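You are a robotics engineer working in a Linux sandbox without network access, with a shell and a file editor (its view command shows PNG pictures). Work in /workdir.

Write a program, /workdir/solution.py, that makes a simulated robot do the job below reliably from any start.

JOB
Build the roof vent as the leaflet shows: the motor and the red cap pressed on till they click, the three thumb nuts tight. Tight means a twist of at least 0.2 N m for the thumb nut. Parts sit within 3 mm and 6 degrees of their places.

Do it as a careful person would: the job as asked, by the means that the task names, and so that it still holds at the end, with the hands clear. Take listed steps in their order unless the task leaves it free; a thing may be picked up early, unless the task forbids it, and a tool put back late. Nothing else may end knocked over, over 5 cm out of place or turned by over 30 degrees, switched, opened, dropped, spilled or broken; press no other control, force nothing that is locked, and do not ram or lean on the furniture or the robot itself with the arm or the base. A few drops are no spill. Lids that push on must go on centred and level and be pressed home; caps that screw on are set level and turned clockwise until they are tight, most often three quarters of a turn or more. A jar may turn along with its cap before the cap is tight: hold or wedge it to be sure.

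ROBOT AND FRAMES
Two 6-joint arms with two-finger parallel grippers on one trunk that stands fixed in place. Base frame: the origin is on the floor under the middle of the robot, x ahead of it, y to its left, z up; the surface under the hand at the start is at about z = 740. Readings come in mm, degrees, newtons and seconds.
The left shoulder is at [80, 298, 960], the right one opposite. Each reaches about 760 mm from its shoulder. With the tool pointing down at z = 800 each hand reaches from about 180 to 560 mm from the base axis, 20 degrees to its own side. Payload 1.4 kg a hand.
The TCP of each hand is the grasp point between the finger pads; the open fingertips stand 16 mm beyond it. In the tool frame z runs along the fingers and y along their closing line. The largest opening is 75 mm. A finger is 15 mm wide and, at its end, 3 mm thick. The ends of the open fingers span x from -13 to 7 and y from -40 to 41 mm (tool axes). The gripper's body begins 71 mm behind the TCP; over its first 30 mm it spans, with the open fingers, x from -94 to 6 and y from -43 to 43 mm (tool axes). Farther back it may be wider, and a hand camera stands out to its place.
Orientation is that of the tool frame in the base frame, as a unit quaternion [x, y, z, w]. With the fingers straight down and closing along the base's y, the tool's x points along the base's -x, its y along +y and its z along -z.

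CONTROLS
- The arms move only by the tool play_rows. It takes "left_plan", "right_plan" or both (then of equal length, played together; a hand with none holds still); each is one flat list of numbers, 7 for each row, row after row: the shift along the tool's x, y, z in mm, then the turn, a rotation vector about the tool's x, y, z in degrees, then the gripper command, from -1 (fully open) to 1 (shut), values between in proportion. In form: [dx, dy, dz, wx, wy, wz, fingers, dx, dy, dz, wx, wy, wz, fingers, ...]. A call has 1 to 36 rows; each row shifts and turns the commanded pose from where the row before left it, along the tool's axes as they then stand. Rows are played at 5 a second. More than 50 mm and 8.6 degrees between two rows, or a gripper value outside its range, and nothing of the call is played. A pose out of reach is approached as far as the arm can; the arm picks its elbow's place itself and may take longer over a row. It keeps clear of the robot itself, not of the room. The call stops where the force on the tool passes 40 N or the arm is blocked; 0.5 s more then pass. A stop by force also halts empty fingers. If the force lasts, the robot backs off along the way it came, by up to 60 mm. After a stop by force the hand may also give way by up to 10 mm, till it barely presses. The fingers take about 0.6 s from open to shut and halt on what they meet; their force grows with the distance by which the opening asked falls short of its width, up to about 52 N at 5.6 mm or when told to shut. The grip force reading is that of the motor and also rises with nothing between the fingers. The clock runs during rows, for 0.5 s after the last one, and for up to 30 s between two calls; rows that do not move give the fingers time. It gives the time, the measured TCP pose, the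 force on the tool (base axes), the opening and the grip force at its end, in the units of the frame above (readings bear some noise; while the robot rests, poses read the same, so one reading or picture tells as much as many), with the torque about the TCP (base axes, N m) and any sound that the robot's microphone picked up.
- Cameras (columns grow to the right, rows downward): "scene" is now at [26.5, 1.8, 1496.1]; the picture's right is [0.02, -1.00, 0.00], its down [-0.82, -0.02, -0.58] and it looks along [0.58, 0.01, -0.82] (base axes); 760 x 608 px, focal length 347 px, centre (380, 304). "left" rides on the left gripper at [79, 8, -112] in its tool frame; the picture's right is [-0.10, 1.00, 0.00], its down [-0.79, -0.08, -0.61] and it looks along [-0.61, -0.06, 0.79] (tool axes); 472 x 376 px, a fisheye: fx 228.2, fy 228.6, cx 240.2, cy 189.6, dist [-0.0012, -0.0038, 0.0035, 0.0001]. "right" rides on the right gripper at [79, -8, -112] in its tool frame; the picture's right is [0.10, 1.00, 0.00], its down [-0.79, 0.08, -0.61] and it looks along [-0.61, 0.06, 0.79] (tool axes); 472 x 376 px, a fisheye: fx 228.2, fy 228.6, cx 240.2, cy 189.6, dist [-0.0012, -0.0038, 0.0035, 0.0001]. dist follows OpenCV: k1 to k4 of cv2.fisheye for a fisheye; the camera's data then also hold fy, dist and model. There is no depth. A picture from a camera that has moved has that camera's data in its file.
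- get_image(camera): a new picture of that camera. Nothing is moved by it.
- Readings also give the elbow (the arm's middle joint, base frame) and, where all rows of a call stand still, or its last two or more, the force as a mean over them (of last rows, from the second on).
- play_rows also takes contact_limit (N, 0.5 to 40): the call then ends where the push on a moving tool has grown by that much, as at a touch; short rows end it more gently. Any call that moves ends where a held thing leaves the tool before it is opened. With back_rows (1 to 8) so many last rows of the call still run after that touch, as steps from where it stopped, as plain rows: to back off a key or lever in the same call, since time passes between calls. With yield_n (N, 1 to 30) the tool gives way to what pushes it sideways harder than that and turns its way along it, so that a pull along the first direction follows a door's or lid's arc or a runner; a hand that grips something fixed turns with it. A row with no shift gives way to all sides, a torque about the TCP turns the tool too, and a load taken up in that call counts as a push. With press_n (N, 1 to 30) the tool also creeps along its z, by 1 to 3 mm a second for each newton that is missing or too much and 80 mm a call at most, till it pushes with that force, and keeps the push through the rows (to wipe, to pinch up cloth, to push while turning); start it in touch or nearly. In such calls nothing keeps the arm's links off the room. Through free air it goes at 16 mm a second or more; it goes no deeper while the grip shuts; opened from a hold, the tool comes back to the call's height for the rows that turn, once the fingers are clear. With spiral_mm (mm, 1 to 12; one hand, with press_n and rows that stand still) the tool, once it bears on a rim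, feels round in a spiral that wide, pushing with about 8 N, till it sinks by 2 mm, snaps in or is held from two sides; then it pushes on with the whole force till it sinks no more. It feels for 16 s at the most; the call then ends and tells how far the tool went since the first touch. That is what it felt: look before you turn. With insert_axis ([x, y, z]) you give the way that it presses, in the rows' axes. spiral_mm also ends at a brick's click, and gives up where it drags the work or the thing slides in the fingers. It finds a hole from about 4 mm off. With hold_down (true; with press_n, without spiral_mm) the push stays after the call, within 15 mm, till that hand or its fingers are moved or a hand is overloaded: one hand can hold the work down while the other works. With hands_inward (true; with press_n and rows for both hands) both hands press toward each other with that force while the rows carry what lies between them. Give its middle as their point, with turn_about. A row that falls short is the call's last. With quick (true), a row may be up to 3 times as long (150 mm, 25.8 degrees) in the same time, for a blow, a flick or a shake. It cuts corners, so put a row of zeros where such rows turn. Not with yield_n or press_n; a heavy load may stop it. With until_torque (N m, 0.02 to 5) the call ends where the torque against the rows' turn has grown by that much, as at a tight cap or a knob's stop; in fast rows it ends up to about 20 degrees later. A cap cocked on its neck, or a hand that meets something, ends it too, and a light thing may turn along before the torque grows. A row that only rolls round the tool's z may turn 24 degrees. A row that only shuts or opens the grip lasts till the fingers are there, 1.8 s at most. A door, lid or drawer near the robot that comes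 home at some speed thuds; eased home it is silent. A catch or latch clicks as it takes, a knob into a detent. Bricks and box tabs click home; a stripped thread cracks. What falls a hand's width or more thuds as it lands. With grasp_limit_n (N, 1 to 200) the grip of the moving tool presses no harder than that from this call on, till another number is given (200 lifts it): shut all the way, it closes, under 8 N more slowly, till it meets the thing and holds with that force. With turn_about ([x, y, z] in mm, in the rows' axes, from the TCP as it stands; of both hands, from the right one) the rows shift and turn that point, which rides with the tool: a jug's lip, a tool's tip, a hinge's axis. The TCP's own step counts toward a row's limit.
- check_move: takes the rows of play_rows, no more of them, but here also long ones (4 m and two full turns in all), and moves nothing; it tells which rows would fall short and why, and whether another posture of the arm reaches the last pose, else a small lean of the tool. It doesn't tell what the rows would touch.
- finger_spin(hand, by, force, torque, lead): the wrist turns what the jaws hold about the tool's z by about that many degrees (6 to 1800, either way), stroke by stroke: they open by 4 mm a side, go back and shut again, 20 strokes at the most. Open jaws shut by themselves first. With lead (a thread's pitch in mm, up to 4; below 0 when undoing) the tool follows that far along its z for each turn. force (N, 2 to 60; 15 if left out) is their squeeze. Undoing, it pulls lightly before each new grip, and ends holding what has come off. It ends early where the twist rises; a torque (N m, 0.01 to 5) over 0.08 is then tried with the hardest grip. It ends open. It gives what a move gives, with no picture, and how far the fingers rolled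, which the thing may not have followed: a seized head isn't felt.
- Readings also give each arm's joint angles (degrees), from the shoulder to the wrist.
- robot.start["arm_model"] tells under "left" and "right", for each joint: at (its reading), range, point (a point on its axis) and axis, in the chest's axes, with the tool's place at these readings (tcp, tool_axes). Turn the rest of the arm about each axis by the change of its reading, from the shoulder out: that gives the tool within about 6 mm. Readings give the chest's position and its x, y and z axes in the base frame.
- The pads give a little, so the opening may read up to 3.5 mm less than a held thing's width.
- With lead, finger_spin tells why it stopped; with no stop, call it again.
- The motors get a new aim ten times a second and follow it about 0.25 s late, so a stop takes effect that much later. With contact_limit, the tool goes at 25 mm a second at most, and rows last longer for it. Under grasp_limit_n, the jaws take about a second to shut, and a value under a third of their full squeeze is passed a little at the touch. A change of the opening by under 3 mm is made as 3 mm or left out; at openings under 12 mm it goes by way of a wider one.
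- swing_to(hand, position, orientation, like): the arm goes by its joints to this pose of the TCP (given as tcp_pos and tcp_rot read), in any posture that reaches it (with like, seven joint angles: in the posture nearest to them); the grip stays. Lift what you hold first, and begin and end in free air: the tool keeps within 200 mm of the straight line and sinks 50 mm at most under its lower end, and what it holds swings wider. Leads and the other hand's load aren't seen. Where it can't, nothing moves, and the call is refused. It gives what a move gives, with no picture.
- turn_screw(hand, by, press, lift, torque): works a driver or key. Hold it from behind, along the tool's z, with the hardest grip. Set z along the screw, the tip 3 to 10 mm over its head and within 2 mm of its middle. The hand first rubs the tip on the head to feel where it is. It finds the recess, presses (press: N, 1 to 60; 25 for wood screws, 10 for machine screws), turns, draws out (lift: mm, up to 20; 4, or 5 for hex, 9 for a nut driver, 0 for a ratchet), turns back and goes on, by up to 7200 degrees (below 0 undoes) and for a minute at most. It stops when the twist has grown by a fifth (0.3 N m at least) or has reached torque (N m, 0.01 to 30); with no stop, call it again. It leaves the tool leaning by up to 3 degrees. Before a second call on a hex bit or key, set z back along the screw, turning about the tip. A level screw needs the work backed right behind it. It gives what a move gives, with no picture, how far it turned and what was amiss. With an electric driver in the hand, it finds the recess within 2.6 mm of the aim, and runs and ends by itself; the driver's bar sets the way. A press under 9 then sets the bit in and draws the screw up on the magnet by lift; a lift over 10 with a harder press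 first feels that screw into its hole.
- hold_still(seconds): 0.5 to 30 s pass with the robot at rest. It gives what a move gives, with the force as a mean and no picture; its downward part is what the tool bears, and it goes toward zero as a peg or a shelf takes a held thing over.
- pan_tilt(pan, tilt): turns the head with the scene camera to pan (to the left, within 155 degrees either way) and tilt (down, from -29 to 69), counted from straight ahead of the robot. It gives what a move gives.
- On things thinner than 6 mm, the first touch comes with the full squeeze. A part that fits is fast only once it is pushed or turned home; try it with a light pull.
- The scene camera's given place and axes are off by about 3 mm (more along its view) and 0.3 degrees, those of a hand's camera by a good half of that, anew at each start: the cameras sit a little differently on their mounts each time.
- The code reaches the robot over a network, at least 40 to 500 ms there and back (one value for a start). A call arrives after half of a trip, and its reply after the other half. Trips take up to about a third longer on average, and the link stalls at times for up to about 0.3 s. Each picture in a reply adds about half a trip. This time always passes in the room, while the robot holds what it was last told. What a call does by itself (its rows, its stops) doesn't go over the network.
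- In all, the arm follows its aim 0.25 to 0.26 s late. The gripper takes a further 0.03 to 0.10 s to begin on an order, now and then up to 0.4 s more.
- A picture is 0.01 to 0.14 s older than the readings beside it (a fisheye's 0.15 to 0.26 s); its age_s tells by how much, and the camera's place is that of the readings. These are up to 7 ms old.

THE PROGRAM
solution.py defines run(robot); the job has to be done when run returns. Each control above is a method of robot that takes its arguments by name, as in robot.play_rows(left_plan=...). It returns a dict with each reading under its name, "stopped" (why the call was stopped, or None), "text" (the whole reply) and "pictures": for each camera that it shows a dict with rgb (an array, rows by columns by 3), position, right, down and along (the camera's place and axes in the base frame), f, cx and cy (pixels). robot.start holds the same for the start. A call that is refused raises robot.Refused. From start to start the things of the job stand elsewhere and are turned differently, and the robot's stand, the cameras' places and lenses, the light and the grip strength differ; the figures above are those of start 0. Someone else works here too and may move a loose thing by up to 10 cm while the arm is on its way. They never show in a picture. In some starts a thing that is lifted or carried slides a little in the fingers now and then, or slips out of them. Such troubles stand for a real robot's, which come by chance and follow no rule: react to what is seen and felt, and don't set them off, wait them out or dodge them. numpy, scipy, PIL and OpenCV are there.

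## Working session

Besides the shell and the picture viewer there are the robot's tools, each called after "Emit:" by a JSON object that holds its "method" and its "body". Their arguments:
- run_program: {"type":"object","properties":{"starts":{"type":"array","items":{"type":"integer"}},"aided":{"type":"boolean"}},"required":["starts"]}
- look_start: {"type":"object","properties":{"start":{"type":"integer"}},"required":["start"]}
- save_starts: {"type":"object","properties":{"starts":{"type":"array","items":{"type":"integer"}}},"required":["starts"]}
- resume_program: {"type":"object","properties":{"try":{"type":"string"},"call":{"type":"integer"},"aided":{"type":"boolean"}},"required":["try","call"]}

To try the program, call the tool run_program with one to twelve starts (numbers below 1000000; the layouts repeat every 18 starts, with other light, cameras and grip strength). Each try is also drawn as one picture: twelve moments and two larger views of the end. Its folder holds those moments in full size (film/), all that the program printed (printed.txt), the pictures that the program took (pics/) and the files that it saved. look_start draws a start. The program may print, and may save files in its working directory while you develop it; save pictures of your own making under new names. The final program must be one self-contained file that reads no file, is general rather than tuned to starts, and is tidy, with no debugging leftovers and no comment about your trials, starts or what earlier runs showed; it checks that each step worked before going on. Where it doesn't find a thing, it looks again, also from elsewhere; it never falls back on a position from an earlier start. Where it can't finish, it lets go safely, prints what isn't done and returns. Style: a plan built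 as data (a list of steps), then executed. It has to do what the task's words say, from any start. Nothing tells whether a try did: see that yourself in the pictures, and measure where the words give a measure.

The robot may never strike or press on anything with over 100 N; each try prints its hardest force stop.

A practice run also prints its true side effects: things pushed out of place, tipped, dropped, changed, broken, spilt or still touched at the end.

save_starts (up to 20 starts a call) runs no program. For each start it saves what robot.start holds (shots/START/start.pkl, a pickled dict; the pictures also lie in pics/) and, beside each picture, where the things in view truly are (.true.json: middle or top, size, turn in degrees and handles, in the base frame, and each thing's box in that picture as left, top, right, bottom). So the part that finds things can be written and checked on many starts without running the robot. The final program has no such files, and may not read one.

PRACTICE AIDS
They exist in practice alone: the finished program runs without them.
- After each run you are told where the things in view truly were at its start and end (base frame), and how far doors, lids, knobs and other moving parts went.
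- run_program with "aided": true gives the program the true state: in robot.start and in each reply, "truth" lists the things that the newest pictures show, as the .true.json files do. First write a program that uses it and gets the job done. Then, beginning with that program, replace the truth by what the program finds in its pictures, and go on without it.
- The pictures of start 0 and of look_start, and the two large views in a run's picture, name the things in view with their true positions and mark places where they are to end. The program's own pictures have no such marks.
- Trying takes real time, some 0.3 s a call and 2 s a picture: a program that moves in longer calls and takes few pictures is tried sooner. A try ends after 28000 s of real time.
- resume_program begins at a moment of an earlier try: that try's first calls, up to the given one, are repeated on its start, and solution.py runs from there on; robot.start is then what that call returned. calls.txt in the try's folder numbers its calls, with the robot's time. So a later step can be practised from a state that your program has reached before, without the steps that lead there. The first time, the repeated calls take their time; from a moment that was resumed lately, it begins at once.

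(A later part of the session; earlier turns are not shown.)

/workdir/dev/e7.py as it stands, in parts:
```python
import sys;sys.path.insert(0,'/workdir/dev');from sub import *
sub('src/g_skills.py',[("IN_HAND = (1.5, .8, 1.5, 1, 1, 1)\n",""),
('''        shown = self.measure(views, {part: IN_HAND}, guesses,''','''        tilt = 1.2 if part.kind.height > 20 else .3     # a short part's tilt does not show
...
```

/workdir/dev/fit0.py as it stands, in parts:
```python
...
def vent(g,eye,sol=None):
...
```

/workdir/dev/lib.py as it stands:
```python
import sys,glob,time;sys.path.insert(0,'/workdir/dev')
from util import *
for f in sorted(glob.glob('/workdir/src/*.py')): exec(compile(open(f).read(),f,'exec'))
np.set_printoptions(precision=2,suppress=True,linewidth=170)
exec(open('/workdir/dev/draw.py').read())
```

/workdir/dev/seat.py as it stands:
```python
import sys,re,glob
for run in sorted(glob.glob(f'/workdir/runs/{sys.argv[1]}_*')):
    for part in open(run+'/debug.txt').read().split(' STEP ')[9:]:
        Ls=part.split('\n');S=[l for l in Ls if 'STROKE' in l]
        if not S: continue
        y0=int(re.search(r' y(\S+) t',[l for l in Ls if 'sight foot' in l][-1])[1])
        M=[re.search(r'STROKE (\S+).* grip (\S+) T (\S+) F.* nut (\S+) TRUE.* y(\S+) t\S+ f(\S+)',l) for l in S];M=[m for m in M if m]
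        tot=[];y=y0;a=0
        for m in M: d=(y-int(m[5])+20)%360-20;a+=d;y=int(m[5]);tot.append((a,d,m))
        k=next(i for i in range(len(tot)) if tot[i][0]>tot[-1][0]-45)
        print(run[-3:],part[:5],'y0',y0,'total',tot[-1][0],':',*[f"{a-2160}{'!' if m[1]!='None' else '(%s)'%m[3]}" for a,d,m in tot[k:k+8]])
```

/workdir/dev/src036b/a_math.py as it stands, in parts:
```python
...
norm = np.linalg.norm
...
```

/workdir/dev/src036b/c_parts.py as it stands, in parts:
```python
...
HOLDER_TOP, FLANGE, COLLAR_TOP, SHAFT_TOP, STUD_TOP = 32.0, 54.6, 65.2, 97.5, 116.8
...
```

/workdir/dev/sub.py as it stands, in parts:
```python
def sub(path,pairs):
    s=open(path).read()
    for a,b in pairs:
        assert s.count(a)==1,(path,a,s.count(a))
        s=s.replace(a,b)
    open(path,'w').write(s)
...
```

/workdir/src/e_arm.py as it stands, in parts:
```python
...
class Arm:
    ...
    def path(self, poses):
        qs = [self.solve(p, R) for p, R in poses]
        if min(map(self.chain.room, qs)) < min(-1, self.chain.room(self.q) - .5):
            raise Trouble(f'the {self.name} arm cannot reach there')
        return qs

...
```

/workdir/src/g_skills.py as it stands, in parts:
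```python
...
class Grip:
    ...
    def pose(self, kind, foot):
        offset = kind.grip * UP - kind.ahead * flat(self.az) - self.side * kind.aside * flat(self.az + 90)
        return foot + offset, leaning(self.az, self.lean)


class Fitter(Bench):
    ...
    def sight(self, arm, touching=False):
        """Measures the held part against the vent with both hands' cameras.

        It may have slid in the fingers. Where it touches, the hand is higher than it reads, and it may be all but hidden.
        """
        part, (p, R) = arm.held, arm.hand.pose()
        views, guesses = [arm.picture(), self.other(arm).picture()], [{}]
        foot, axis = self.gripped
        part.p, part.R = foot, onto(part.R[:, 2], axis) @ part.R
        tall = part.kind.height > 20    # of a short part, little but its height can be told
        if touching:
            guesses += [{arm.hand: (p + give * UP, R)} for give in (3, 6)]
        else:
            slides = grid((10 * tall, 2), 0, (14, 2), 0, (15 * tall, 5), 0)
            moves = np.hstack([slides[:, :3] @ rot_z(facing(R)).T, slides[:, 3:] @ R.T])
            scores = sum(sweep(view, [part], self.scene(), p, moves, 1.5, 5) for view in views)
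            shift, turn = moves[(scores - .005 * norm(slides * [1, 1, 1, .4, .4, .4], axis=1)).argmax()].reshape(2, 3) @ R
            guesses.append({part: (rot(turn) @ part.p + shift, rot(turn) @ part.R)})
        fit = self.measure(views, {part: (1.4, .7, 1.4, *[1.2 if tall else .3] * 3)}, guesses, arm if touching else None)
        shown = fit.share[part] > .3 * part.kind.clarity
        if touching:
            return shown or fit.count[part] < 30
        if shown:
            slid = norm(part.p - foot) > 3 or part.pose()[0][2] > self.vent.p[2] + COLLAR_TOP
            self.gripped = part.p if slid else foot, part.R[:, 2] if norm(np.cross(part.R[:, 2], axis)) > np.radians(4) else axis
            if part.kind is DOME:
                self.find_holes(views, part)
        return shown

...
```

```bash
cd /workdir; cat dev/mk.sh dev/full.py dev/hook.py dev/sum.sh dev/lg.sh
```

```text
#!/bin/bash
cd /workdir; cat src/*.py dev/draw.py dev/hook.py $1 > solution.py; python -c "exec(open('/workdir/solution.py').read())" && rm -f debug.txt
run=guarded(run)
import pickle,time,os,traceback
np.set_printoptions(precision=2,suppress=True,linewidth=170)
_dbg=open('debug.txt','w');_S={'n':0,'m':0,'t':0,'B':None}
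def dbg(*a): print(f"[{_S['n']}]",*a,file=_dbg,flush=True)
class Spy:
    def __init__(s,r): s.r=r;s.start=r.start;s.Refused=r.Refused;s.log=[];changes(r.start.get('truth') or [])
    def __getattr__(s,name):
        def f(**k):
            try: r=getattr(s.r,name)(**k)
            except s.Refused as e: dbg('REFUSED',name,e);raise
            _S['n']+=1;_S['last']=r if 'left_tcp_pos' in r else _S.get('last');changes(r.get('truth') or []);_S['truth']=r.get('truth') or _S.get('truth');_S['t']=r.get('t',_S['t']);s.last=r
            s.log.append((_S['n'],name,k,{a:b for a,b in r.items() if a not in('pictures','text')}))
            ex=[l for l in r['text'].split('\n') if 'reach' in l or not l.startswith(('t:','left','right','chest','head','stops so'))] if name!='get_image' else []
            if (r['stopped'] or ex) and 'torque grew' not in str(r['stopped']): dbg('!!',name,r['stopped'],[e for e in ex if e!=r['stopped']])
            return r
        return f
def nodes_of(B): return B.scene()+[a.camera for a in B.arms]+[B.head]
def state(B):
    N=nodes_of(B);ix=lambda n:None if n is None else N.index(n)
    return dict(n=_S['n'],nodes=[(n.p,n.R,ix(n.parent)) for n in N],arms=[{k:(ix(v) if k=='held' else v) for k,v in a.__dict__.items() if k not in('robot','pair','chain','hand','fingers','camera')} for a in B.arms],
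      extra={k:v for k,v in B.__dict__.items() if isinstance(v,(int,float,str,np.ndarray,set))},whites=[c.white for c in N[-3:]],goal=B.goal and B.goal.__dict__,source=B.source and (*B.source[:2],ix(B.source[2])))
def setstate(B,S):
    N=nodes_of(B)
    for n,(p,R,k) in zip(N,S['nodes']): n.p,n.R,n.parent=p,R,None if k is None else N[k]
    for a,d in zip(B.arms,S['arms']):
        a.__dict__.update(d);a.held=None if d['held'] is None else N[d['held']]
    for c,w in zip(N[-3:],S.get('whites',())): c.white=w
    B.__dict__.update(S['extra']);B.goal=S.get('goal') and Grip(**S['goal']);so=S.get('source');B.source=so and ((*so[:2],None if so[2] is None else N[so[2]]) if np.ndim(so[1])==2 else (so[0],EYE3,None))
def snap(B,name,**more):
    pickle.dump({**state(B),'more':more},open(f'snap_{name}.pkl','wb'));dbg('SNAP',name,'t',_S['t'])
def restore(cls,robot,run,name):
    S=pickle.load(open(f'/workdir/runs/{run}/snap_{name}.pkl','rb'))
    real=robot.start;robot.start=pickle.load(open('/workdir/shots/0/start.pkl','rb'));B=cls(robot);robot.start=real
    setstate(B,S);_S['n']=S['n'];_S['B']=B;return B,S['more']
def nm(B,n): return next((k for k,v in B.parts.items() if v is n),n.kind.name if n.kind else '?')
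def wrap_(cls,name):
    def d(f):
        o=getattr(cls,name);setattr(cls,name,lambda s,*a,**k:f(o,s,*a,**k))
    return d
@wrap_(Bench,'measure')
def _(o,B,views,free,*a,**k):
    b4=[(x.hand.p.copy(),x.hand.R) for x in B.arms];f4={n:(n.p.copy(),n.R) for n in (free or {})};st=state(B)
    f=o(B,views,free,*a,**k);_S['m']+=1
    dbg(f"M{_S['m']}",*[f"{x.name[0]}{(x.hand.p-p).round(1)}{rotvec(x.hand.R@R.T).round(1)}" for x,(p,R) in zip(B.arms,b4) if any(v.node is x.camera for v in views)],
        *[f"{nm(B,n)}{(n.p-p).round(1)}{rotvec(n.R@R.T).round(1)} {f.share.get(n,0):.2f}/{f.count.get(n,0)}" for n,(p,R) in f4.items()],f'vent {f.share[B.vent]:.2f}/{f.count[B.vent]}',f'g{len(a[0])}' if a else '')
    cv2.imwrite(f"m{_S['m']:03d}.jpg",np.hstack([overlay(v,B.things(),B.scene())[200:,110:830] for v in views])[...,::-1],[1,88])
    N=nodes_of(B);pickle.dump(dict(before=st,after=state(B),views=[(N.index(v.node),v.image.clip(0,255).astype(np.uint8),v.f,v.centre,v.dist) for v in views],free={N.index(n):s for n,s in (free or {}).items()}),open(f"m{_S['m']:03d}.pkl",'wb'))
    return f
def F(A): return np.round(_S['last'].get(A.name+'_contact_force',[0])).astype(int)
@wrap_(Arm,'move')
def _(o,A,w,*a,**k):
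    q0=A.q;r=o(A,w,*a,**k);dbg('  move',A.name[0],'to',A.pose(w[-1])[0].round(0),'err',(A.hand.p-A.pose(w[-1])[0]).round(1),'eq',(A.q-w[-1]).round(1),'F',F(A),'gap',A.gap);return r
@wrap_(Arm,'pulse')
def _(o,A,c,*a,**k):
    q0=A.q;r=o(A,c,*a,**k);dbg('  pulse',c.round(2),(A.q-q0).round(2));return r
@wrap_(Arm,'trim')
def _(o,A,p,R,at=None,*a,**k):
    l=A.hand.local(A.hand.p if at is None else at);n=_S['n'];r=o(A,p,R,at,*a,**k)
    if _S['n']>n: dbg('  trim',r,_S['n']-n,(A.hand.world(l)-p-R@l).round(1),rotvec(A.hand.R@R.T).round(1))
    return r
@wrap_(Arm,'jaws')
def _(o,A,*a,**k):
    r=o(A,*a,**k);dbg('jaws',a,'gap',A.gap,'grip',_S['last'][A.name+'_grip_force'],'F',F(A));return r
@wrap_(Arm,'play')
def _(o,A,*a,**k):
    r=o(A,*a,**k)
    if 'until_torque' in k: L=_S['last'];dbg('STROKE',r and r[:20],'gap',A.gap,'grip',L[A.name+'_grip_force'],'T',L[A.name+'_torque'][2],'F',F(A),'z',round(A.hand.p[2]-740,1),'nut',round(_S['B'].parts[_S['step'].part].p[2],1),tru(_S['B'],_S['step']),'t',_S['t'])
    return r
for nme in ('dip','wiggle','push'):
    @wrap_(Arm,nme)
    def _(o,A,*a,nme=nme,**k):
        r=o(A,*a,**k);show(_S['B'],A,nme+str(np.round(a,1)));return r
for nme in ('align','lower','slide','thread','present'):
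    @wrap_(Fitter,nme)
    def _(o,B,A,*a,nme=nme,**k):
        r=o(B,A,*a,**k);show(B,A,nme);return r
@wrap_(Fitter,'sight')
def _(o,B,A,**k):
    m=A.held;g=m.p.copy(),m.R;r=o(B,A,**k)
    if norm(m.p-g[0])>3.5: dbg('SLID',(m.p-g[0]).round(1),rotvec(m.R@g[1].T).round(1))
    show(B,A,'sight');return r
@wrap_(Fitter,'inspect')
def _(o,B,st):
    r=o(B,st);dbg('INSPECT',st.part,r,np.round(B.offset(st),1),'seat',st.seat,tru(B,st));return r
for nme in ('choose_grips','choose_stroke'):
    @wrap_(Fitter,nme)
    def _(o,B,A,*a,nme=nme,**k):
        r=o(B,A,*a,**k);dbg(nme[7:],A.name[0],round(r[0]),[(round(g.az),g.lean,g.side) for g in r[1:] if g]);return r
@wrap_(Bench,'find_holes')
def _(o,B,v,m):
    y=heading(m.pose()[1][:,0]);r=o(B,v,m);dbg('  holes',r,round(wrap(heading(m.pose()[1][:,0])-y),1));return r
@wrap_(Bench,'locate')
def _(o,B,v,t,c):
    _S['B']=B;s=o(B,v,t,c);dbg('SURVEY',f'{nm(B,t)} {t.p.round()} {round(heading(t.R[:,0]))} {s:.2f}');return s
@wrap_(Fitter,'carry_out')
def _(o,B,st):
    _S['B']=B;_S['step']=st;dbg('STEP',st.part);snap(B,st.part.replace(' ',''));return o(B,st)
@wrap_(Fitter,'recover')
def _(o,B,st,*a):
    dbg('RECOVER',st.part,repr(a[0]),[f.name for f in traceback.extract_tb(a[0].__traceback__) if f.name not in('_','<lambda>')]);snap(B,f"rec{_S['n']}",trouble=(type(a[0]).__name__,str(a[0])),step=st.part);return o(B,st,*a)
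def guarded(f):
    def run(robot):
        R=Spy(robot);t=time.time()
        try: f(R)
        except Exception: dbg(traceback.format_exc());print(traceback.format_exc()[-400:])
        dbg('END robot t',_S['t'],'real',round(time.time()-t),'cpu',round(time.process_time()));pickle.dump(R.log,open('calls.pkl','wb'))
    return run
def tru(B,st):
    name=st.part.split()[0];c=B.parts[st.part].pose()[0]
    T=sorted([t for t in _S.get('truth') or [] if name in t['name']],key=lambda t:norm(t['centre'][:2]-c[:2]))
    return 'TRUE '+' '.join(f"{np.array(t['centre'])-[0,0,740]} y{t['yaw']:.0f} t{t['tilt']} f{t['foot_top_z'][0]-740:.0f}" for t in T[:1])
def show(B,A,t):
    m=A.held
    if m is not None: dbg(t,'foot',(B.vent.local(m.pose()[0])-_S['step'].axis).round(1),'ax',m.pose()[1][:2,2],'F',F(A),'gap',A.gap,tru(B,_S['step']) if t=='sight' else '')
_seen={}
def changes(T):
    for name in {t['name'] for t in T}:
        for t in [t for t in T if t['name']==name]:
            old=_seen.setdefault(name,[]);c=np.array(t['centre'])
            if not any(norm(c-o)<4 for o in old):
                old.append(c);B=_S['B']
                if B and not any(a.held is not None and norm(a.hand.p-c)<90 for a in B.arms) and not (abs(c[:2]-B.vent.p[:2]).max()<95): dbg('SEEN',name,c,'yaw',t['yaw'],'tilt',t['tilt'])
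@wrap_(Bench,'glimpse')
def _(o,B,v,t,c):
    s=o(B,v,t,c);dbg('GLIMPSE',f'{nm(B,t)} {t.p.round()} {s:.2f}');return s
@wrap_(Bench,'examine')
def _(o,B,part,views):
    st=state(B);t0=time.process_time();r=o(B,part,views);c=part.world(part.kind.height/2*UP);name=nm(B,part).split()[0]
    T=sorted([t for t in _S.get('truth') or [] if name in t['name']],key=lambda t:norm(t['centre']-c))[:1]
    dbg('EXAMINE',name,r,'v',len(views),'at',c.round(),'tilt',round(tilt_of(part.R)),*[f"err {(c-t['centre']).round(1)} true tilt {t['tilt']}" for t in T],f'{time.process_time()-t0:.0f}s')
    pickle.dump(dict(state=st,name=nm(B,part),truth=T,views=[(v.node.p,v.node.R,v.node.white,v.image.clip(0,255).astype(np.uint8),v.f,v.centre,v.dist) for v in views]),open(f"x{_S['n']:04d}.pkl",'wb'));return r
@wrap_(Fitter,'choose_turnover')
def _(o,B,a,p):
    r=o(B,a,p)
    if r[0]>-50: dbg('turnover',f'{a.name[0]}[{r[0]:.0f} az{facing(r[2]):.0f} {-tip_toward(-r[2][:,2],facing(r[2])):.0f}>{r[3]:.0f}]')
    return r
for nme in ('carry_out','prepare'):
    @wrap_(Fitter,nme)
    def _(o,B,*a):
        try: return o(B,*a)
        except Exception: dbg('TRACE',traceback.format_exc()[-900:]);raise
#!/bin/bash
cd /workdir; for d in runs/$1_*; do echo "${d: -3}: $(grep INSPECT $d/debug.txt | grep -v nut | sed -E 's/.*INSPECT ([a-z]+)[ 0-9]* (True|False).*TRUE ?(\[[^]]*\])? ?y?(-?[0-9]+)? ?(t[0-9]+)? ?(f[0-9]+)?/\2\5\6/; s/True//; s/t0f//' | tr '\n' ' ') nuts $(python dev/seat.py $1 | grep "^${d: -3}" | awk '{print $7-2160}' | tr '\n' ' ') slid=$(grep -c SLID $d/debug.txt) snap=$(grep -c snap $d/debug.txt) $(grep END $d/debug.txt | cut -d' ' -f5)"; grep -E "RECOVER|TRACE|EXAMINE" $d/debug.txt | cut -c1-170; done
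#!/bin/bash
r=${1:-$(ls /workdir/runs | tail -1)}; grep -vE "${2:-^\[[0-9]+\]   }" /workdir/runs/$r/debug.txt | sed -E "s/; the commanded pose is now the measured one//g; s/ +/ /g; s/\[ /[/g; s/ \]/]/g; s/\. / /g; s/\.\]/]/g"
```

```bash
cd /workdir; cat dev/sub.py; python - <<'E'
import sys; sys.path.insert(0,'dev')
from sub import sub
sub('src/g_skills.py',[("""        if shown:
            slid = norm(part.p - foot) > 3 or part.pose()[0][2] > self.vent.p[2] + COLLAR_TOP
            self.gripped = part.p if slid else foot,""","""        if shown:   # down in the duct the foot is half hidden, so only a large change counts there
            telling = norm(part.p - foot) > 3 or part.pose()[0][2] > self.vent.p[2] + COLLAR_TOP
            self.gripped = part.p if telling else foot,""")])
E
cat src/a_math.py src/b_shape.py
```

```text
def sub(path,pairs):
    s=open(path).read()
    for a,b in pairs:
        assert s.count(a)==1,(path,a,s.count(a))
        s=s.replace(a,b)
    open(path,'w').write(s)
def cut(path,a,b,new):
    s=open(path).read();assert s.count(a)==1,(a,s.count(a));i=s.index(a);j=s.index(b,i+1) if b else len(s)
    open(path,'w').write(s[:i]+new+s[j:])
"""Builds the roof vent: motor, fan wheel, cap, fly screen, sleeves, dome and thumb nuts.

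The cameras find the parts and the hands by fitting outlines of known shapes to the edges in
their pictures. The arms lean their tools to reach the vent, and are set to a fraction of a
millimetre with short pulses against their joints' friction. Units: mm and degrees.
"""
import contextlib
import itertools
from dataclasses import dataclass

import cv2
import numpy as np
from scipy.ndimage import gaussian_filter1d
from scipy.spatial import ConvexHull, cKDTree
from scipy.spatial.transform import Rotation

TABLE = 740.0
UP = np.array([0.0, 0.0, 1.0])
EYE3 = np.eye(3)
norm = np.linalg.norm


class Trouble(Exception):
    """A step did not work out."""


class Lost(Trouble):
    """A part is not where it should be."""


# ---------------------------------------------------------------- geometry

def rot(w):
    """Rotation matrix of a rotation vector."""
    return cv2.Rodrigues(np.radians(np.asarray(w, float)))[0]


def rotvec(R):
    return Rotation.from_matrix(R).as_rotvec(degrees=True)


def rot_z(a):
    return rot([0, 0, a])


def unit(v):
    return v / (norm(v, axis=-1, keepdims=True) + 1e-12)


def heading(v):
    return np.degrees(np.arctan2(v[1], v[0]))


def flat(a):
    """Level unit vector with this heading."""
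    return rot_z(a)[:, 0]


def wrap(a, period=360):
    return (a + period / 2) % period - period / 2


def onto(a, b=UP):
    """The least turn that takes the direction a to b."""
    return rot(unit(np.cross(a, b)) * np.degrees(np.arccos(np.clip(a @ b, -1, 1))))


def leaning(az, lean):
    """Tool axes with level jaws, the fingers leaning from straight down toward heading az."""
    return rot_z(az) @ rot([0, -lean, 0]) @ np.diag([-1.0, 1.0, -1.0])


def facing(R):
    """The heading of a tool with these axes."""
    return heading(R[:, 1]) - 90


def tip_toward(v, az):
    """How far a direction is tipped from straight up toward heading az."""
    return heading([v[2], v @ flat(az)])


def tipped(az, tilt):
    """Axes whose z is tipped from straight up toward heading az."""
    return rot_z(az) @ rot([0, tilt, 0])


def tilt_of(R):
    return np.degrees(np.arccos(np.clip(R[2, 2], -1, 1)))


class Chain:
    """Kinematics of one arm (six joints, from the shoulder out)."""
    LOW = np.array([-148.0, -88, 2, -88, 2, -118])
    HIGH = np.array([173.0, 118, 175, 88, 178, 118])
    ZERO = np.array([0.0, 0, 90, 0, 90, 0])
    TOOL = np.array([[0.0, 0, 1], [0, 1, 0], [-1, 0, 0]])

    def __init__(self, side):
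        self.side, y = side, 300.0 * side
        self.points = np.array([[60, y, 919], [80, y, 960], [80, y, 1224], [325, y, 1284],
                                [399, y, 1324], [434.3, y, 1284]])
        self.axes = np.array([[0.0, 0, -side], [0, 1, 0], [0, 1, 0], [0, 1, 0], [0, 0, side], [-side, 0, 0]])
        self.tcp = np.array([565.3, y, 1240])

    def links(self, q):
        """TCP, tool axes, and each joint's place and axis."""
        R, t, points, axes = EYE3, np.zeros(3), [], []
        for axis, point, angle in zip(self.axes, self.points, q - self.ZERO):
            points.append(R @ point + t)
            axes.append(R @ axis)
            turn = rot(axis * angle)
            R, t = R @ turn, t + R @ (point - turn @ point)
        return R @ self.tcp + t, R @ self.TOOL, np.array(points), np.array(axes)

    def fk(self, q):
        return self.links(q)[:2]

    def jacobian(self, q, at=None):
        """Shift of a point (the TCP by default) and turn of the tool for a degree of each joint."""
        p, _, points, axes = self.links(q)
        return np.vstack([np.radians(np.cross(axes, (p if at is None else at) - points)).T, axes.T])

    def ik(self, p, R):
        """Joint angles with the elbow up, or None where the pose is too far away."""
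        wrist = p - 44 * R[:, 0] - 166.3 * R[:, 2] - [*self.points[0, :2], 960]
        az = heading(wrist)
        M = rot_z(-az) @ R
        yaw = np.degrees(np.arcsin(np.clip(M[1, 2], -1, 1)))
        pitch = np.arctan2(-M[2, 2], M[0, 2])
        rest = (rot([0, np.degrees(pitch), 0]) @ rot_z(yaw)).T @ M @ self.TOOL.T
        r = norm(wrist[:2]) - 20 - 74 * np.cos(pitch)
        h = wrist[2] + 74 * np.sin(pitch)
        upper, fore = 264, np.hypot(245, 60)
        c = (r * r + h * h - upper ** 2 - fore ** 2) / (2 * upper * fore)
        if abs(c) > 1:
            return None
        bend = np.arccos(c)
        shoulder = np.degrees(np.arctan2(r, h) - np.arctan2(fore * np.sin(bend), upper + fore * c))
        elbow = np.degrees(bend + np.arctan2(60, 245))
        return np.array([-self.side * az, shoulder, elbow, np.degrees(pitch) - shoulder - elbow + 90,
                         90 + self.side * yaw, -self.side * heading(rest[1:, 1])])

    @staticmethod
    def spare(q):
        """How much farther the arm could stretch."""
        return -99.0 if q is None else max(q[2] - 13.8, 0) ** 2 / 50

    def room(self, q):
        """Degrees to the nearest joint limit; what the arm can still stretch counts likewise."""
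        return -99.0 if q is None else min((q - self.LOW).min(), (self.HIGH - q).min(), (self.spare(q) - 5) / 1.5)
# ---------------------------------------------------------------- shapes and the things that have them

# How an edge shows. For some, the inside exceeds the outside in a mix of red, green and blue;
# for others, the inside has a paint: ranges of redness, yellowness and lightness (see View.paint).
ANY, LIGHT, DARK, COOL, BLUE, RED, GOLD, GREY, STEEL, WHITE = range(10)
CONTRASTS = {LIGHT: (.33, .33, .33), DARK: (-.33, -.33, -.33), COOL: (-1.2, 0, 1.2)}
PAINTS = {BLUE: ((-9, -.08), (-9, -.15), (2.8, 9)), RED: ((.6, 9), (-9, 9), (3, 9)), GOLD: ((0, .8), (.52, 9), (3.3, 9)),
          GREY: ((-.1, .19), (-.1, .26), (3.35, 4.8)), STEEL: ((-.1, .15), (-.15, .21), (0, 9)),
          WHITE: ((-.07, .08), (-.09, .12), (4.6, 9))}
GROUND = -2     # an edge on the ground shows only while its thing stands


def ring(r, z, at=(0, 0)):
    a = np.linspace(0, 2 * np.pi, int(24 + r), endpoint=False) if r > 30 else np.arange(32) * np.pi / 16
    return np.stack([at[0] + r * np.cos(a), at[1] + r * np.sin(a), np.full(len(a), z)], 1)


def box(xs, ys, zs):
    return np.array(list(itertools.product(xs, ys, zs)), float)


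class Shape:
    """Convex solids and thin tubes, with the edges that they show."""

    def __init__(self, gloss=np.inf):
        self.vertices = np.zeros((0, 3))
        self.solids, self.tubes, self.loops, self.walls, self.brows = [], [], [], [], []
        self.gloss = gloss      # over this height it mirrors the room when seen from the side

    def _store(self, points):
        self.vertices = np.vstack([self.vertices, points])
        return np.arange(len(self.vertices) - len(points), len(self.vertices))

    def solid(self, points, tint=None):
        """A convex solid; with a tint, its outline counts as an edge."""
        planes = np.unique(ConvexHull(points).equations.round(4), axis=0)
        middle = (points.min(0) + points.max(0)) / 2
        self.solids.append((self._store(points), tint, planes, middle, norm(points - middle, axis=1).max()))
        return self

    def lathe(self, profile, tint=None, at=(0, 0)):
        return self.solid(np.vstack([ring(r, z, at) for r, z in profile]), tint)

    def tube(self, r, low, high):
        self.tubes.append((r, low, high))
        return self

    def flanks(self, r, low, high, tint):
        """The two upright edges of a cylinder's outline."""
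        self.walls.append((self._store(ring(r, low)), self._store(ring(r, high)), tint))
        return self

    def loop(self, points, tint, cosines=(-1, 1), on=-1):
        """A level, anticlockwise edge (on a solid), used where its outward side faces the eye by a cosine in this range."""
        self.loops.append((self._store(points), tint, cosines, on))
        return self

    def brow(self, r, z, tint):
        """The near upper edge of a cylinder's wall; from the side, it stands in for a top that mirrors the room."""
        self.brows.append((self._store(ring(r, z)), tint))
        return self

    def edges(self, eye, step):
        """Samples on the edges seen from eye, a step apart in angle: vertex, next vertex, share of the way, tint, solid."""
        v, runs = self.vertices, []
        for k, (index, tint, _, middle, _) in enumerate(self.solids):
            if tint is not None:
                view = unit(middle - eye)
                across = unit(np.cross(view, [.1, .2, 1]))
                d = (v[index] - eye) @ np.array([across, np.cross(view, across), view]).T
                hull = index[cv2.convexHull((1e3 * d[:, :2] / np.maximum(d[:, 2:], 1)).astype(np.float32),
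                                            clockwise=True, returnPoints=False)[:, 0]]
                a, b = hull, np.roll(hull, -1)
                keep = (np.minimum(v[a, 2], v[b, 2]) < self.gloss) | (view[2] < -.3)
                runs.append((a[keep], b[keep], tint, k))
        for index, tint, (low, high), on in self.loops:
            a, b = index, np.roll(index, -1)
            cosine = (unit(np.cross(v[b] - v[a], UP)) * unit((eye - (v[a] + v[b]) / 2) * [1, 1, 0])).sum(1)
            keep = (cosine >= low - 1e-6) & (cosine <= high + 1e-6)
            edge_on = keep.all() and np.ptp(unit(v[a] - eye)[:, 2]) < 1.3 * step
            if keep.any() and not edge_on:
                runs.append((a[keep], b[keep], tint, on) if eye[2] > v[a[0], 2] else (b[keep], a[keep], tint, on))
        for index, tint in self.brows:
            near = unit(v[index] * [1, 1, 0]) @ unit((eye - v[index]).mean(0) * [1, 1, 0]) > .35
            if unit(v[index].mean(0) - eye)[2] >= -.3:
                runs.append((np.roll(index, -1)[near], index[near], tint, 0))
        for low, high, tint in self.walls:
            sines = np.cross(unit((v[low] - eye) * [1, 1, 0]), unit(eye))[:, 2]
            right, left = [sines.argmin()], [sines.argmax()]
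            runs += [(low[right], high[right], tint, -1), (high[left], low[left], tint, -1)]
        out = [np.zeros((0, 5))]
        for a, b, tint, k in runs:
            ends = np.r_[0, np.cumsum(norm(unit(v[a] - eye) - unit(v[b] - eye), axis=1))]
            count = int(np.clip(ends[-1] / step, 8, 160))
            at = np.interp((np.arange(count) + .5) / count * ends[-1], ends, np.arange(len(ends)))
            i = np.minimum(at.astype(int), len(a) - 1)
            out.append(np.c_[a[i], b[i], at - i, np.full(count, tint), np.full(count, k)])
        return np.vstack(out)

    def points(self, samples):
        """Places and tangents of edge samples."""
        a, b = self.vertices[samples[:, 0].astype(int)], self.vertices[samples[:, 1].astype(int)]
        return a + (b - a) * samples[:, 2:3], unit(b - a)

    def hides(self, X, eye, own, grow):
        """Which points X it hides from eye; own names the solid that each point is the outline of."""
        d = eye - X
        hidden = np.zeros(len(X), bool)
        for k, (_, _, planes, middle, radius) in enumerate(self.solids):
            near = np.flatnonzero((norm(np.cross(middle - X, unit(d)), axis=1) < radius + 2) & (own != k) & ~hidden)
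            if len(near):
                gap = X[near] @ planes[:, :3].T + planes[:, 3] - grow
                rate = d[near] @ planes[:, :3].T + 1e-9
                enter = np.where(rate < 0, -gap / rate, 0).max(1).clip(0)
                hidden[near] = enter < np.where(rate > 0, -gap / rate, 1).min(1).clip(None, 1)
        for r, low, high in self.tubes:
            a, b = (d[:, :2] ** 2).sum(1), (X[:, :2] * d[:, :2]).sum(1)
            disc = b * b - a * ((X[:, :2] ** 2).sum(1) - r * r)
            for sign in (-1, 1):
                t = (-b + sign * np.sqrt(disc.clip(0))) / a
                z = X[:, 2] + t * d[:, 2]
                hidden |= (disc > 0) & (t * norm(d, axis=1) > 6) & (t < 1) & (z > low) & (z < high)
        return hidden

    def cloud(self, spacing):
        """Points all over its solids' faces."""
        out = []
        for index, *_ in self.solids:
            for corners in self.vertices[index][ConvexHull(self.vertices[index]).simplices]:
                n = int(norm(corners - np.roll(corners, 1, 0), axis=1).max() / spacing) + 1
                out.extend(np.array([i, j, n - i - j]) / n @ corners for i in range(n + 1) for j in range(n + 1 - i))
        out = np.array(out)
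        return out[np.unique((out / spacing * 1.5).round(), axis=0, return_index=True)[1]]

    def distance(self, X):
        """Least distance of the points X from it, or a little less; negative inside."""
        best = 99.0
        for _, _, planes, middle, radius in self.solids:
            near = X[norm(X - middle, axis=1) < radius + 25]
            if len(near):
                best = min(best, (near @ planes[:, :3].T + planes[:, 3]).max(1).min())
        for r, low, high in self.tubes:
            best = min(best, np.max([abs(norm(X[:, :2], axis=1) - r) - 1.5, X[:, 2] - high, low - X[:, 2]], 0).min())
        return best


class Node:
    """A frame that rides on its parent, with or without a shape."""

    def __init__(self, shape=None, p=(0, 0, 0), R=EYE3, parent=None, kind=None):
        self.shape, self.p, self.R, self.parent, self.kind = shape, np.array(p, float), R, parent, kind

    def pose(self):
        if self.parent is None:
            return self.p, self.R
        p, R = self.parent.pose()
        return p + R @ self.p, R @ self.R

    def world(self, X):
        p, R = self.pose()
        return np.asarray(X, float) @ R.T + p

    def local(self, X):
        p, R = self.pose()
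        return (X - p) @ R

    def put(self, p, R, parent=None):
        """Sets its pose, given in the base frame, and its parent."""
        self.parent = parent
        self.p, self.R = (np.array(p, float), R) if parent is None else (parent.local(p), parent.pose()[1].T @ R)

    def attach(self, parent):
        self.put(*self.pose(), parent)

    def rides_on(self, other):
        return self is other or (self.parent is not None and self.parent.rides_on(other))
```

```bash
cd /workdir; cat src/d_vision.py; cat dev/ya.py dev/drop3.py dev/rf.py
```

```text
# ---------------------------------------------------------------- pictures

class Camera(Node):
    """A node whose axes are a camera's right, down and along."""
    white = np.ones(3, np.float32)      # its colour cast


class View:
    """A picture, taken by a camera."""

    def __init__(self, data, node):
        self.node, self.image, self.maps = node, np.asarray(data['rgb'], np.float32), {}
        self.f = np.array([data['f'], data.get('fy', data['f'])])
        self.centre = np.array([data['cx'], data['cy']]) - .5
        self.dist = np.array(data['dist']) if data.get('model') == 'fisheye' else None
        self.image = self.image * (190 / np.percentile(self.image, 90))

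    def balance(self, X):
        """Learns the camera's colour cast from points that are mostly white."""
        colour = np.median(sample(self.image, self.pixels(X)[None])[0], axis=0)
        self.node.white, self.maps = colour / colour.mean(), {}

    def pixels(self, X):
        Y = self.node.local(X)
        if self.dist is None:
            return Y[..., :2] / np.maximum(Y[..., 2:], 1) * self.f + self.centre
        r = norm(Y[..., :2], axis=-1, keepdims=True) + 1e-9
        angle = np.arctan2(r, Y[..., 2:])
        return Y[..., :2] / r * angle * np.polyval([*self.dist[::-1], 1], angle ** 2) * self.f + self.centre

    def shows(self, uv):
        inside = ((uv > 4) & (uv < np.array(self.image.shape[1::-1]) - 5)).all(-1)
        return inside if self.dist is None else inside & (norm(uv - self.centre, axis=-1) < 240)

    def normals(self, X, tangents):
        uv = self.pixels(X)
        t = unit(self.pixels(X + .1 * tangents) - uv)
        return uv, np.stack([-t[..., 1], t[..., 0]], -1)

    def samples(self, body, scene, spacing=3.0):
        """The body's edge samples that nothing in the scene hides."""
        eye = self.node.pose()[0]
        samples = body.shape.edges(body.local(eye), spacing / self.f[0])
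        X = body.world(body.shape.points(samples)[0])
        held = body.parent is not None and body.parent.kind is None
        seen = self.shows(self.pixels(X)) & ~(held & (samples[:, 4] == GROUND))
        for other in scene:
            if seen.any():
                own = samples[seen, 4] if other is body else np.full(seen.sum(), -1)
                grow = 1.5 if other.kind is None and other is not body else -.4
                seen[seen] = ~other.shape.hides(other.local(X[seen]), other.local(eye), own, grow)
        return samples[seen]

    def paint(self, tint, blur):
        """A map of how like a paint the picture is, from 0 to 1."""
        if (tint, blur) not in self.maps:
            r, g, b = np.moveaxis(cv2.GaussianBlur(self.image, (0, 0), .6) / self.node.white + 8, 2, 0)
            features = np.log(r / g), np.log(g / b), np.log((r + g + b) / 3)
            within = [np.minimum(x - low, high - x) / soft for x, (low, high), soft in zip(features, PAINTS[tint], (.06, .08, .25))]
            self.maps[tint, blur] = cv2.GaussianBlur((.5 + np.min(within, 0)).clip(0, 1), (0, 0), .7 * blur)
        return self.maps[tint, blur]

    def slopes(self, blur):
        """Maps of how the blurred picture's colours change from column to column, and from row to row."""
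        if blur not in self.maps:
            soft = cv2.GaussianBlur(self.image, (0, 0), blur)
            self.maps[blur] = [270 * blur * slope / (soft.sum(2, keepdims=True) + 60) for slope in np.gradient(soft, axis=(1, 0))]
        return self.maps[blur]

    def edge_offsets(self, uv, normals, tints, reach):
        """How far along its normal each sample's edge lies, and how strong it is (0: none found)."""
        s = np.arange(-np.ceil(reach) - 1.5, np.ceil(reach) + 1.6, .5)
        lines, along = uv[:, None] + normals[:, None] * s[:, None], normals[:, None, ::-1] * [1, -1]
        strip = sum(sample(self.image, lines + k * along, cv2.INTER_CUBIC) for k in (-1, 0, 1)) / 3
        slope, s = (strip[:, :-4] - strip[:, 4:]) / 2, s[3:-3]
        g, fitting = np.zeros(slope.shape[:2]), np.ones((len(uv), len(s)))
        for tint in np.unique(tints):
            pick = tints == tint
            g[pick] = contrast(slope[pick], tint)
            if tint in PAINTS:
                fitting[pick] = sample(self.paint(tint, .5), lines[pick, :-6]) > .3
        before, here, after = g[:, :-2], g[:, 1:-1], g[:, 2:]
        score = np.where((here >= before) & (here > after), here, 0) * fitting * np.exp(-.7 * (s / reach) ** 2)
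        at = np.arange(len(uv)), score.argmax(1)
        bend = np.minimum(before[at] - 2 * here[at] + after[at], -1e-6)
        return s[at[1]] + .25 * (before[at] - after[at]) / bend, np.where(score[at] > 2, here[at], 0)

    def edge_scores(self, X, tangents, tints, blur):
        """How well the picture bears out each of many guesses (first axis) of a set of edges: -1 to 1."""
        uv, normals = self.normals(X, tangents)
        slope = -sum(sample(slopes, uv) * normals[..., k, None] for k, slopes in enumerate(self.slopes(blur)))
        score = np.zeros(uv.shape[:2])
        for tint in np.unique(tints):
            pick = tints == tint
            edge = np.tanh((contrast(slope[:, pick], tint) - 4 * (tint == ANY)) / 14)
            if tint in PAINTS:
                inside, outside = (sample(self.paint(tint, blur), uv[:, pick] + k * blur * normals[:, pick]) for k in (-1.2, 1.2))
                edge = .5 * inside * edge + .7 * (inside - outside)
            score[:, pick] = edge
        return (score * self.shows(uv)).mean(1)


def contrast(slope, tint):
    return slope @ CONTRASTS[tint] if tint in CONTRASTS else np.sqrt((slope ** 2).mean(-1))


def sample(image, uv, how=cv2.INTER_LINEAR):
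    uv = uv.astype(np.float32)
    return cv2.remap(image, uv[..., 0], uv[..., 1], how, borderMode=cv2.BORDER_REPLICATE)


def gather(view, bodies, scene, spacing):
    """Places, tangents and tints of the bodies' visible edge samples, in the base frame."""
    found = []
    for body in bodies:
        samples = view.samples(body, scene, spacing)
        X, tangents = body.shape.points(samples)
        found.append((body.world(X), tangents @ body.pose()[1].T, samples[:, 3].astype(int)))
    return [np.concatenate(column) for column in zip(*found)]


def sweep(view, bodies, scene, pivot, guesses, blur, spacing=6.0):
    """Scores guesses (shift, rotation vector about pivot) of where the bodies are, all moved as one."""
    X, tangents, tints = gather(view, bodies, scene, spacing)
    if len(X) < 6:
        return np.zeros(len(guesses))
    scores = []
    for part in np.array_split(guesses, 1 + len(guesses) * len(X) // 150000):
        turns = Rotation.from_rotvec(part[:, 3:], degrees=True).as_matrix().transpose(0, 2, 1)
        scores.append(view.edge_scores((X - pivot) @ turns + pivot + part[:, None, :3], tangents @ turns, tints, blur))
    return np.concatenate(scores)


def grid(*ranges):
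    """All combinations of values, each range given as (half width, step), or 0."""
    return np.array(list(itertools.product(*[np.arange(-(r[0] // r[1]), r[0] // r[1] + 1) * r[1] if r else [0.0]
                                             for r in ranges])), float)


def axes_of(picture):
    """The camera's right, down and along, as the columns of a true rotation."""
    u, _, v = np.linalg.svd(np.array([picture['right'], picture['down'], picture['along']], float).T)
    return u @ v


class Fit:
    """Moves the free nodes till the bodies' edges lie on the edges in the views.

    free maps each node to the spread expected of its shift and turn, in its parent's axes:
    six standard deviations (0: fixed) or a matrix whose columns are the ways it may be off.
    Afterwards, share[body] tells what part of the body's visible edge was borne out, merit
    rates the whole fit, and spread[node] is the covariance of the node's shift and turn.
    """

    def __init__(self, views, bodies, scene, free, reaches=(4, 2.5, 1.5, 1.5), origins=None):
        self.ways = {node: np.diag(s)[:, np.array(s) > 0] if np.ndim(s) == 1 else s for node, s in free.items()}
        self.origins = {node: (node.p, node.R) for node in free} | (origins or {})
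        x = np.concatenate([np.linalg.lstsq(ways, np.r_[node.p - self.origins[node][0], rotvec(node.R @ self.origins[node][1].T)],
                                            rcond=None)[0] for node, ways in self.ways.items()])
        for reach in reaches:
            self.matches = [m for view in views for body in bodies if (m := self.match(view, body, scene, reach))]
            x = self.solve(x, max(.35, reach / 4))
        self.poses = {node: (node.p, node.R) for node in free}
        self.tally(bodies)

    @staticmethod
    def match(view, body, scene, reach):
        samples = view.samples(body, scene)
        if not len(samples):
            return None
        X, tangents = body.shape.points(samples)
        uv, normals = view.normals(body.world(X), tangents @ body.pose()[1].T)
        offsets, strength = view.edge_offsets(uv, normals, samples[:, 3].astype(int), reach)
        return view, body, X, uv + normals * offsets[:, None], normals, strength / (strength + 4), samples

    def place(self, x):
        for node, ways in self.ways.items():
            change, x = ways @ x[:ways.shape[1]], x[ways.shape[1]:]
            node.p, node.R = self.origins[node][0] + change[:3], rot(change[3:]) @ self.origins[node][1]

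    def misses(self, x=None):
        if x is not None:
            self.place(x)
        return [((view.pixels(body.world(X)) - uv) * normals).sum(1) for view, body, X, uv, normals, *_ in self.matches]

    def solve(self, x, scale):
        """One robust step. Each body may look a little fatter or thinner in each view, as blur makes it."""
        self.covariance = np.eye(len(x))
        if self.matches:
            r = np.concatenate(self.misses(x))
            J = np.stack([np.concatenate(self.misses(x + 1e-3 * e)) - r for e in np.eye(len(x))], 1) / 1e-3
            J = np.hstack([J, .3 * np.repeat(np.eye(len(self.matches)), [len(m[2]) for m in self.matches], 0)])
            trust = np.concatenate([m[5] for m in self.matches]) / 3
            y = start = np.r_[x, np.zeros(len(self.matches))]
            for _ in range(6):
                miss = r + J @ (y - start)
                w = trust / (scale ** 2 + miss ** 2)
                covariance = np.linalg.inv(J.T @ (J * w[:, None]) + np.eye(len(y)))
                y = y - covariance @ (J.T @ (w * miss) + y)
            x, self.covariance = y[:len(x)], covariance[:len(x), :len(x)]
        self.place(x)
        return x

    def tally(self, bodies):
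        hits, self.merit = {body: [] for body in bodies}, 0
        for (view, body, X, _, _, strength, _), miss in zip(self.matches, self.misses()):
            scale = view.f[0] / norm(view.node.local(body.world(X)), axis=1)
            hit = (abs(miss) < (.6 * scale).clip(.8, 1.2)) & (strength > 0)
            hits[body].extend(hit)
            self.merit += min(len(hit), 40) * (hit.mean() - .35)
        self.count = {body: len(h) for body, h in hits.items()}
        self.share = {body: np.sum(h) / max(len(h), 6) for body, h in hits.items()}
        covariance, self.spread = self.covariance, {}
        for node, ways in self.ways.items():
            n = ways.shape[1]
            self.spread[node], covariance = ways @ covariance[:n, :n] @ ways.T, covariance[n:, n:]


exec(open('/workdir/dev/xa.py').read().split("if __name__")[0])
def ys(names=None):
    for f in sorted(glob.glob('/workdir/runs/03[7-9]*/y*.pkl')+glob.glob('/workdir/runs/04*/y*.pkl')):
        B,part,V,T=loadx(f)
        if T and (names is None or any(n in part.kind.name for n in names)): yield f[-13:-4],B,part,V,T[0]
if __name__=='__main__' and sys.argv[1:2]==['raw']:
    ims=[]
    for tag,B,part,V,T in ys(sys.argv[2:]):
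        for v in V:
            u=v.pixels(np.array(T['centre']));h=100
            ims.append(cv2.warpAffine(v.image.clip(0,255).astype(np.uint8),np.array([[-1.6,0,160+1.6*u[0]],[0,-1.6,160+1.6*u[1]]]),(320,320),flags=cv2.INTER_CUBIC))
        print(tag,T['tilt'],[v.node.p.round() for v in V])
    save('a',tile(ims,4))
def run(robot):
    B=Fitter(robot);B.prepare();P={s.part:s for s in build_plan()};rng=np.random.default_rng(int(abs(robot.start['left_tcp_pos'][0])*10))
    import re
    v=int(re.findall(r'start(\d+)',os.getcwd())[-1])%12 if re.findall(r'start(\d+)',os.getcwd()) else int(rng.integers(12))
    seq=[['motor','-wheel'],['motor','-wheel'],['motor','-wheel'],['motor','-wheel','-screen'],['motor','-wheel','-dome'],['motor','wheel','-cap','-screen'],['motor','wheel','-cap','-screen'],['screen','sleeve 0','-sleeve 1','-sleeve 2','-dome'],['-motor','-screen'],['-motor','-screen'],['-motor','-wheel'],['sleeve 0','sleeve 1','sleeve 2','dome','-nut 0','-nut 1','-nut 2']][v]
    dbg('VARIANT',v,os.getcwd())
    for name in seq:
        st=_S['step']=P[name.strip('-')];part=B.parts[st.part]
        if name[0]!='-':
            B.carry_out(st);continue
        B.tried=[];dbg('STEP',name)
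        try: A=B.fetch(st)
        except Trouble as e:
            dbg('FAIL',e);continue
        p,R=B.bringing(A,B.place(st,max(st.mouth+18,72)),wrap(B.goal.az-facing(A.hand.R)));route=B.route(A,p,R);B.park(B.other(A))
        Q=A.course(route,40);C=A.chase(Q);d=[norm((A.pose(q)[0]-p)[:2]) for q in Q];lim=rng.uniform(-40,90 if not part.kind.tumbles else 20);k=next(i for i,x in enumerate(d) if x<lim or i==len(d)-1)+1;A.held=None
        C=C+[C[-1]]*3
        A.play(C[:k+2],[0]*k+[part.kind.width+8]*2,touch=True);A.play([A.q]*8,touch=True);A.read(robot.hold_still(seconds=1.5))
        part.attach(None);fell=part.p.copy();A.jaws(75);A.lift(30);part.put([0,900,0],EYE3);snap(B,f"drop{_S['n']}",step=st.part,fell=fell)
        views=[]
        for A,vp in itertools.product(B.arms,VIEWPOINTS[:2]):
            B.overlook(A,*vp);view=A.picture();B.measure([view],{});view.node=Camera(None,*A.camera.pose());view.node.white=A.camera.white;views.append(view)
        part.put(fell,EYE3)
        T=[t for t in _S['truth'] if st.part.split()[0] in t['name']];T.sort(key=lambda t:norm(np.array(t['centre'])[:2]-fell[:2]));T=T[:1]
        dbg('DROP',name,'from',B.vent.local(fell).round(),'to',[(B.vent.local(np.array(t['centre'])).round(),t['yaw'],t['tilt']) for t in T],len(views))
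        pickle.dump(dict(state=state(B),name=st.part,truth=T,views=[(v.node.p,v.node.R,v.node.white,v.image.clip(0,255).astype(np.uint8),v.f,v.centre,v.dist) for v in views]),open(f"y{_S['n']:04d}.pkl",'wb'))
        part.put([0,900,0],EYE3)
run=guarded(run)
exec(open('/workdir/dev/lib.py').read())
h=open('/workdir/dev/hook.py').read();exec(h[h.index('def nodes_of'):h.index('def snap')]);_S={'n':0}
class Stub:
    start=pickle.load(open('/workdir/shots/0/start.pkl','rb'))
def reload(run,i,which='before'):
    D=pickle.load(open(f'/workdir/runs/{run}/m{i:03d}.pkl','rb'));B=Fitter(Stub);setstate(B,D[which]);N=nodes_of(B);V=[]
    for k,im,f,c,d in D['views']:
        v=View(dict(rgb=im,f=1,cx=0,cy=0),N[k]);v.f,v.centre,v.dist=f,c,d;V.append(v)
    return B,V,{N[k]:s for k,s in D['free'].items()}
def crop(v,B,X,w=50,k=6,bodies=None):
    im=overlay(v,bodies or B.things(),B.scene(),k);u=(np.array(v.image.shape[1::-1])-1-v.pixels(X)) if v.dist is not None else v.pixels(X);u=(u.clip(0,np.array(v.image.shape[1::-1])-1)*k).astype(int);W=w*k
    return np.pad(im,((W,W),(W,W),(0,0)))[u[1]:u[1]+2*W,u[0]:u[0]+2*W]
import re,functools,os
@functools.cache
def whites(run):
    out=[]
    for i in (1,4):
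        B,V,F=reload(run,i,'after');V[0].balance(B.vent.world(ring(88,FLANGE)));out.append(V[0].node.white)
    return out
def load(run,i,which='after'):
    B,V,F=reload(run,i,which);B.right.camera.white,B.left.camera.white=whites(run);return B,V,F
def cases(pattern='024_start1*'):
    """(run,i,stage,part,clean): clean until the step's first SLID or RECOVER"""
    for run in sorted(glob.glob('/workdir/runs/'+pattern)):
        run=run.split('/')[-1];L=open(f'/workdir/runs/{run}/debug.txt').read().split('\n');part=None;k=0
        for j,l in enumerate(L):
            if ' STEP ' in l: part=l.split('STEP ')[1];clean=True;k=0
            if 'RECOVER' in l or 'SLID' in L[min(j+1,len(L)-1)]: clean=False
            m=re.search(r'\] M(\d+) ',l)
            if m and part:
                nxt=' '.join(L[j+1:j+3]);stage='sight' if 'sight' in L[j+1] or 'SLID' in L[j+1] else 'inspect' if 'INSPECT' in L[j+1] else f'pick{k}';k+=1
                yield run,int(m[1]),stage,part,clean and not (run.endswith('104') and int(m[1])>34)
def hitmap(f,B,m,size=320,w=None):
    ims=[]
    for mt,miss in zip(f.matches,f.misses()):
        v,body,X=mt[:3]
        if body is not m: continue
        uv=v.pixels(body.world(X));c=(uv.min(0)+uv.max(0))/2;h=w or np.ptp(uv,axis=0).max()/2+8;k=size/2/h
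        im=cv2.warpAffine(v.image.clip(0,255).astype(np.uint8),np.array([[k,0,size/2-k*c[0]],[0,k,size/2-k*c[1]]]),(size,size),flags=cv2.INTER_CUBIC)
        for u,t,ms,s in zip(uv,mt[3],miss,mt[5]):
            P=lambda u:tuple(np.round(((u-c)*k+size/2)*16).astype(int))
            cv2.circle(im,P(u),30,(0,80,255) if s==0 else (0,255,0) if abs(ms)<.8 else (255,0,0),-1,cv2.LINE_AA,4)
            if s>0 and abs(ms)>.8: cv2.line(im,P(u),P(t),(255,0,0),1,cv2.LINE_AA,4)
        ims.append(cv2.putText(np.ascontiguousarray(im[::-1,::-1]),f'{f.share[m]:.2f}',(4,18),0,.6,(255,255,0),2))
    return ims
```

```bash
cd /workdir; cat src/*.py > solution.py; python -c "import solution; print('ok')"; cp -r src dev/src039; cat dev/dry.py | head -30
```

```text
ok
exec(open('/workdir/dev/lib.py').read())
import json,collections,os
class Fake:
    class Refused(Exception): pass
    def __init__(s,k):
        s.start=pickle.load(open(f'/workdir/shots/{k}/start.pkl','rb'));s.r={a:b for a,b in s.start.items() if a!='pictures'};s.rows=0;s.calls=0;s.worst={}
    def play_rows(s,**k):
        A=next(a for a in B.arms if a.name+'_plan' in k);rows=np.reshape(k[A.name+'_plan'],(-1,7));s.rows+=len(rows);s.calls+=1
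        p,R=np.array(s.r[A.name+'_tcp_pos']),Rotation.from_quat(s.r[A.name+'_tcp_rot']).as_matrix()
        who=[]
        for r in rows:
            p=p+R@r[:3];R=R@rot(r[3:6]);gap=37.5*(1-r[6])
        q=A.chain.ik(p,R)
        if q is None: print('NO IK',cur.part,who);q=A.q
        if 'wiggle' in who or 'pulse' in who or 'chase' in who or 'until_torque' in k: pass
        w=B.parts[cur.part].kind.width if cur else 0
        s.r.update({A.name+'_tcp_pos':p,A.name+'_tcp_rot':Rotation.from_matrix(R).as_quat(),A.name+'_joint angles':np.insert(q,2,0),A.name+'_finger_gap':max(gap,w),'stopped':None,'text':'','heard':'snap'})
        if 'until_torque' in k:
            n=B.parts[cur.part];n.p=n.p-2*UP*(n.p[2]>111)
            if n.p[2]<=111: s.r['stopped']='torque'
        return s.r
    def swing_to(s,**k): return s.r
import inspect
class FF: share=count=collections.defaultdict(lambda:1)
Bench.measure=lambda *a,**k:FF;Arm.picture=lambda s:None;Bench.spot=lambda *a:None;Fitter.sight=lambda *a,**k:FF
Arm.trim=lambda s,p,R,*a,**k:s.play([s.solve(p,R)])
Arm.wiggle=lambda s,*a:s.play([s.solve(s.hand.p-(1 if s.held.kind is NUT else 5)*UP,s.hand.R)])
def insp(s,step): m=s.parts[step.part];m.p=np.array([*step.axis[:2],step.seat+6*(m.kind is NUT)]);return True
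Fitter.inspect=insp;Fitter.thread=lambda s,a,st:a.play([a.solve(*s.choose_stroke(a,st)[2].pose(NUT,a.held.pose()[0]))]);oc=Arm.chase;Arm.chase=lambda s,qs,press=0:list(qs)
om=Arm.move
```

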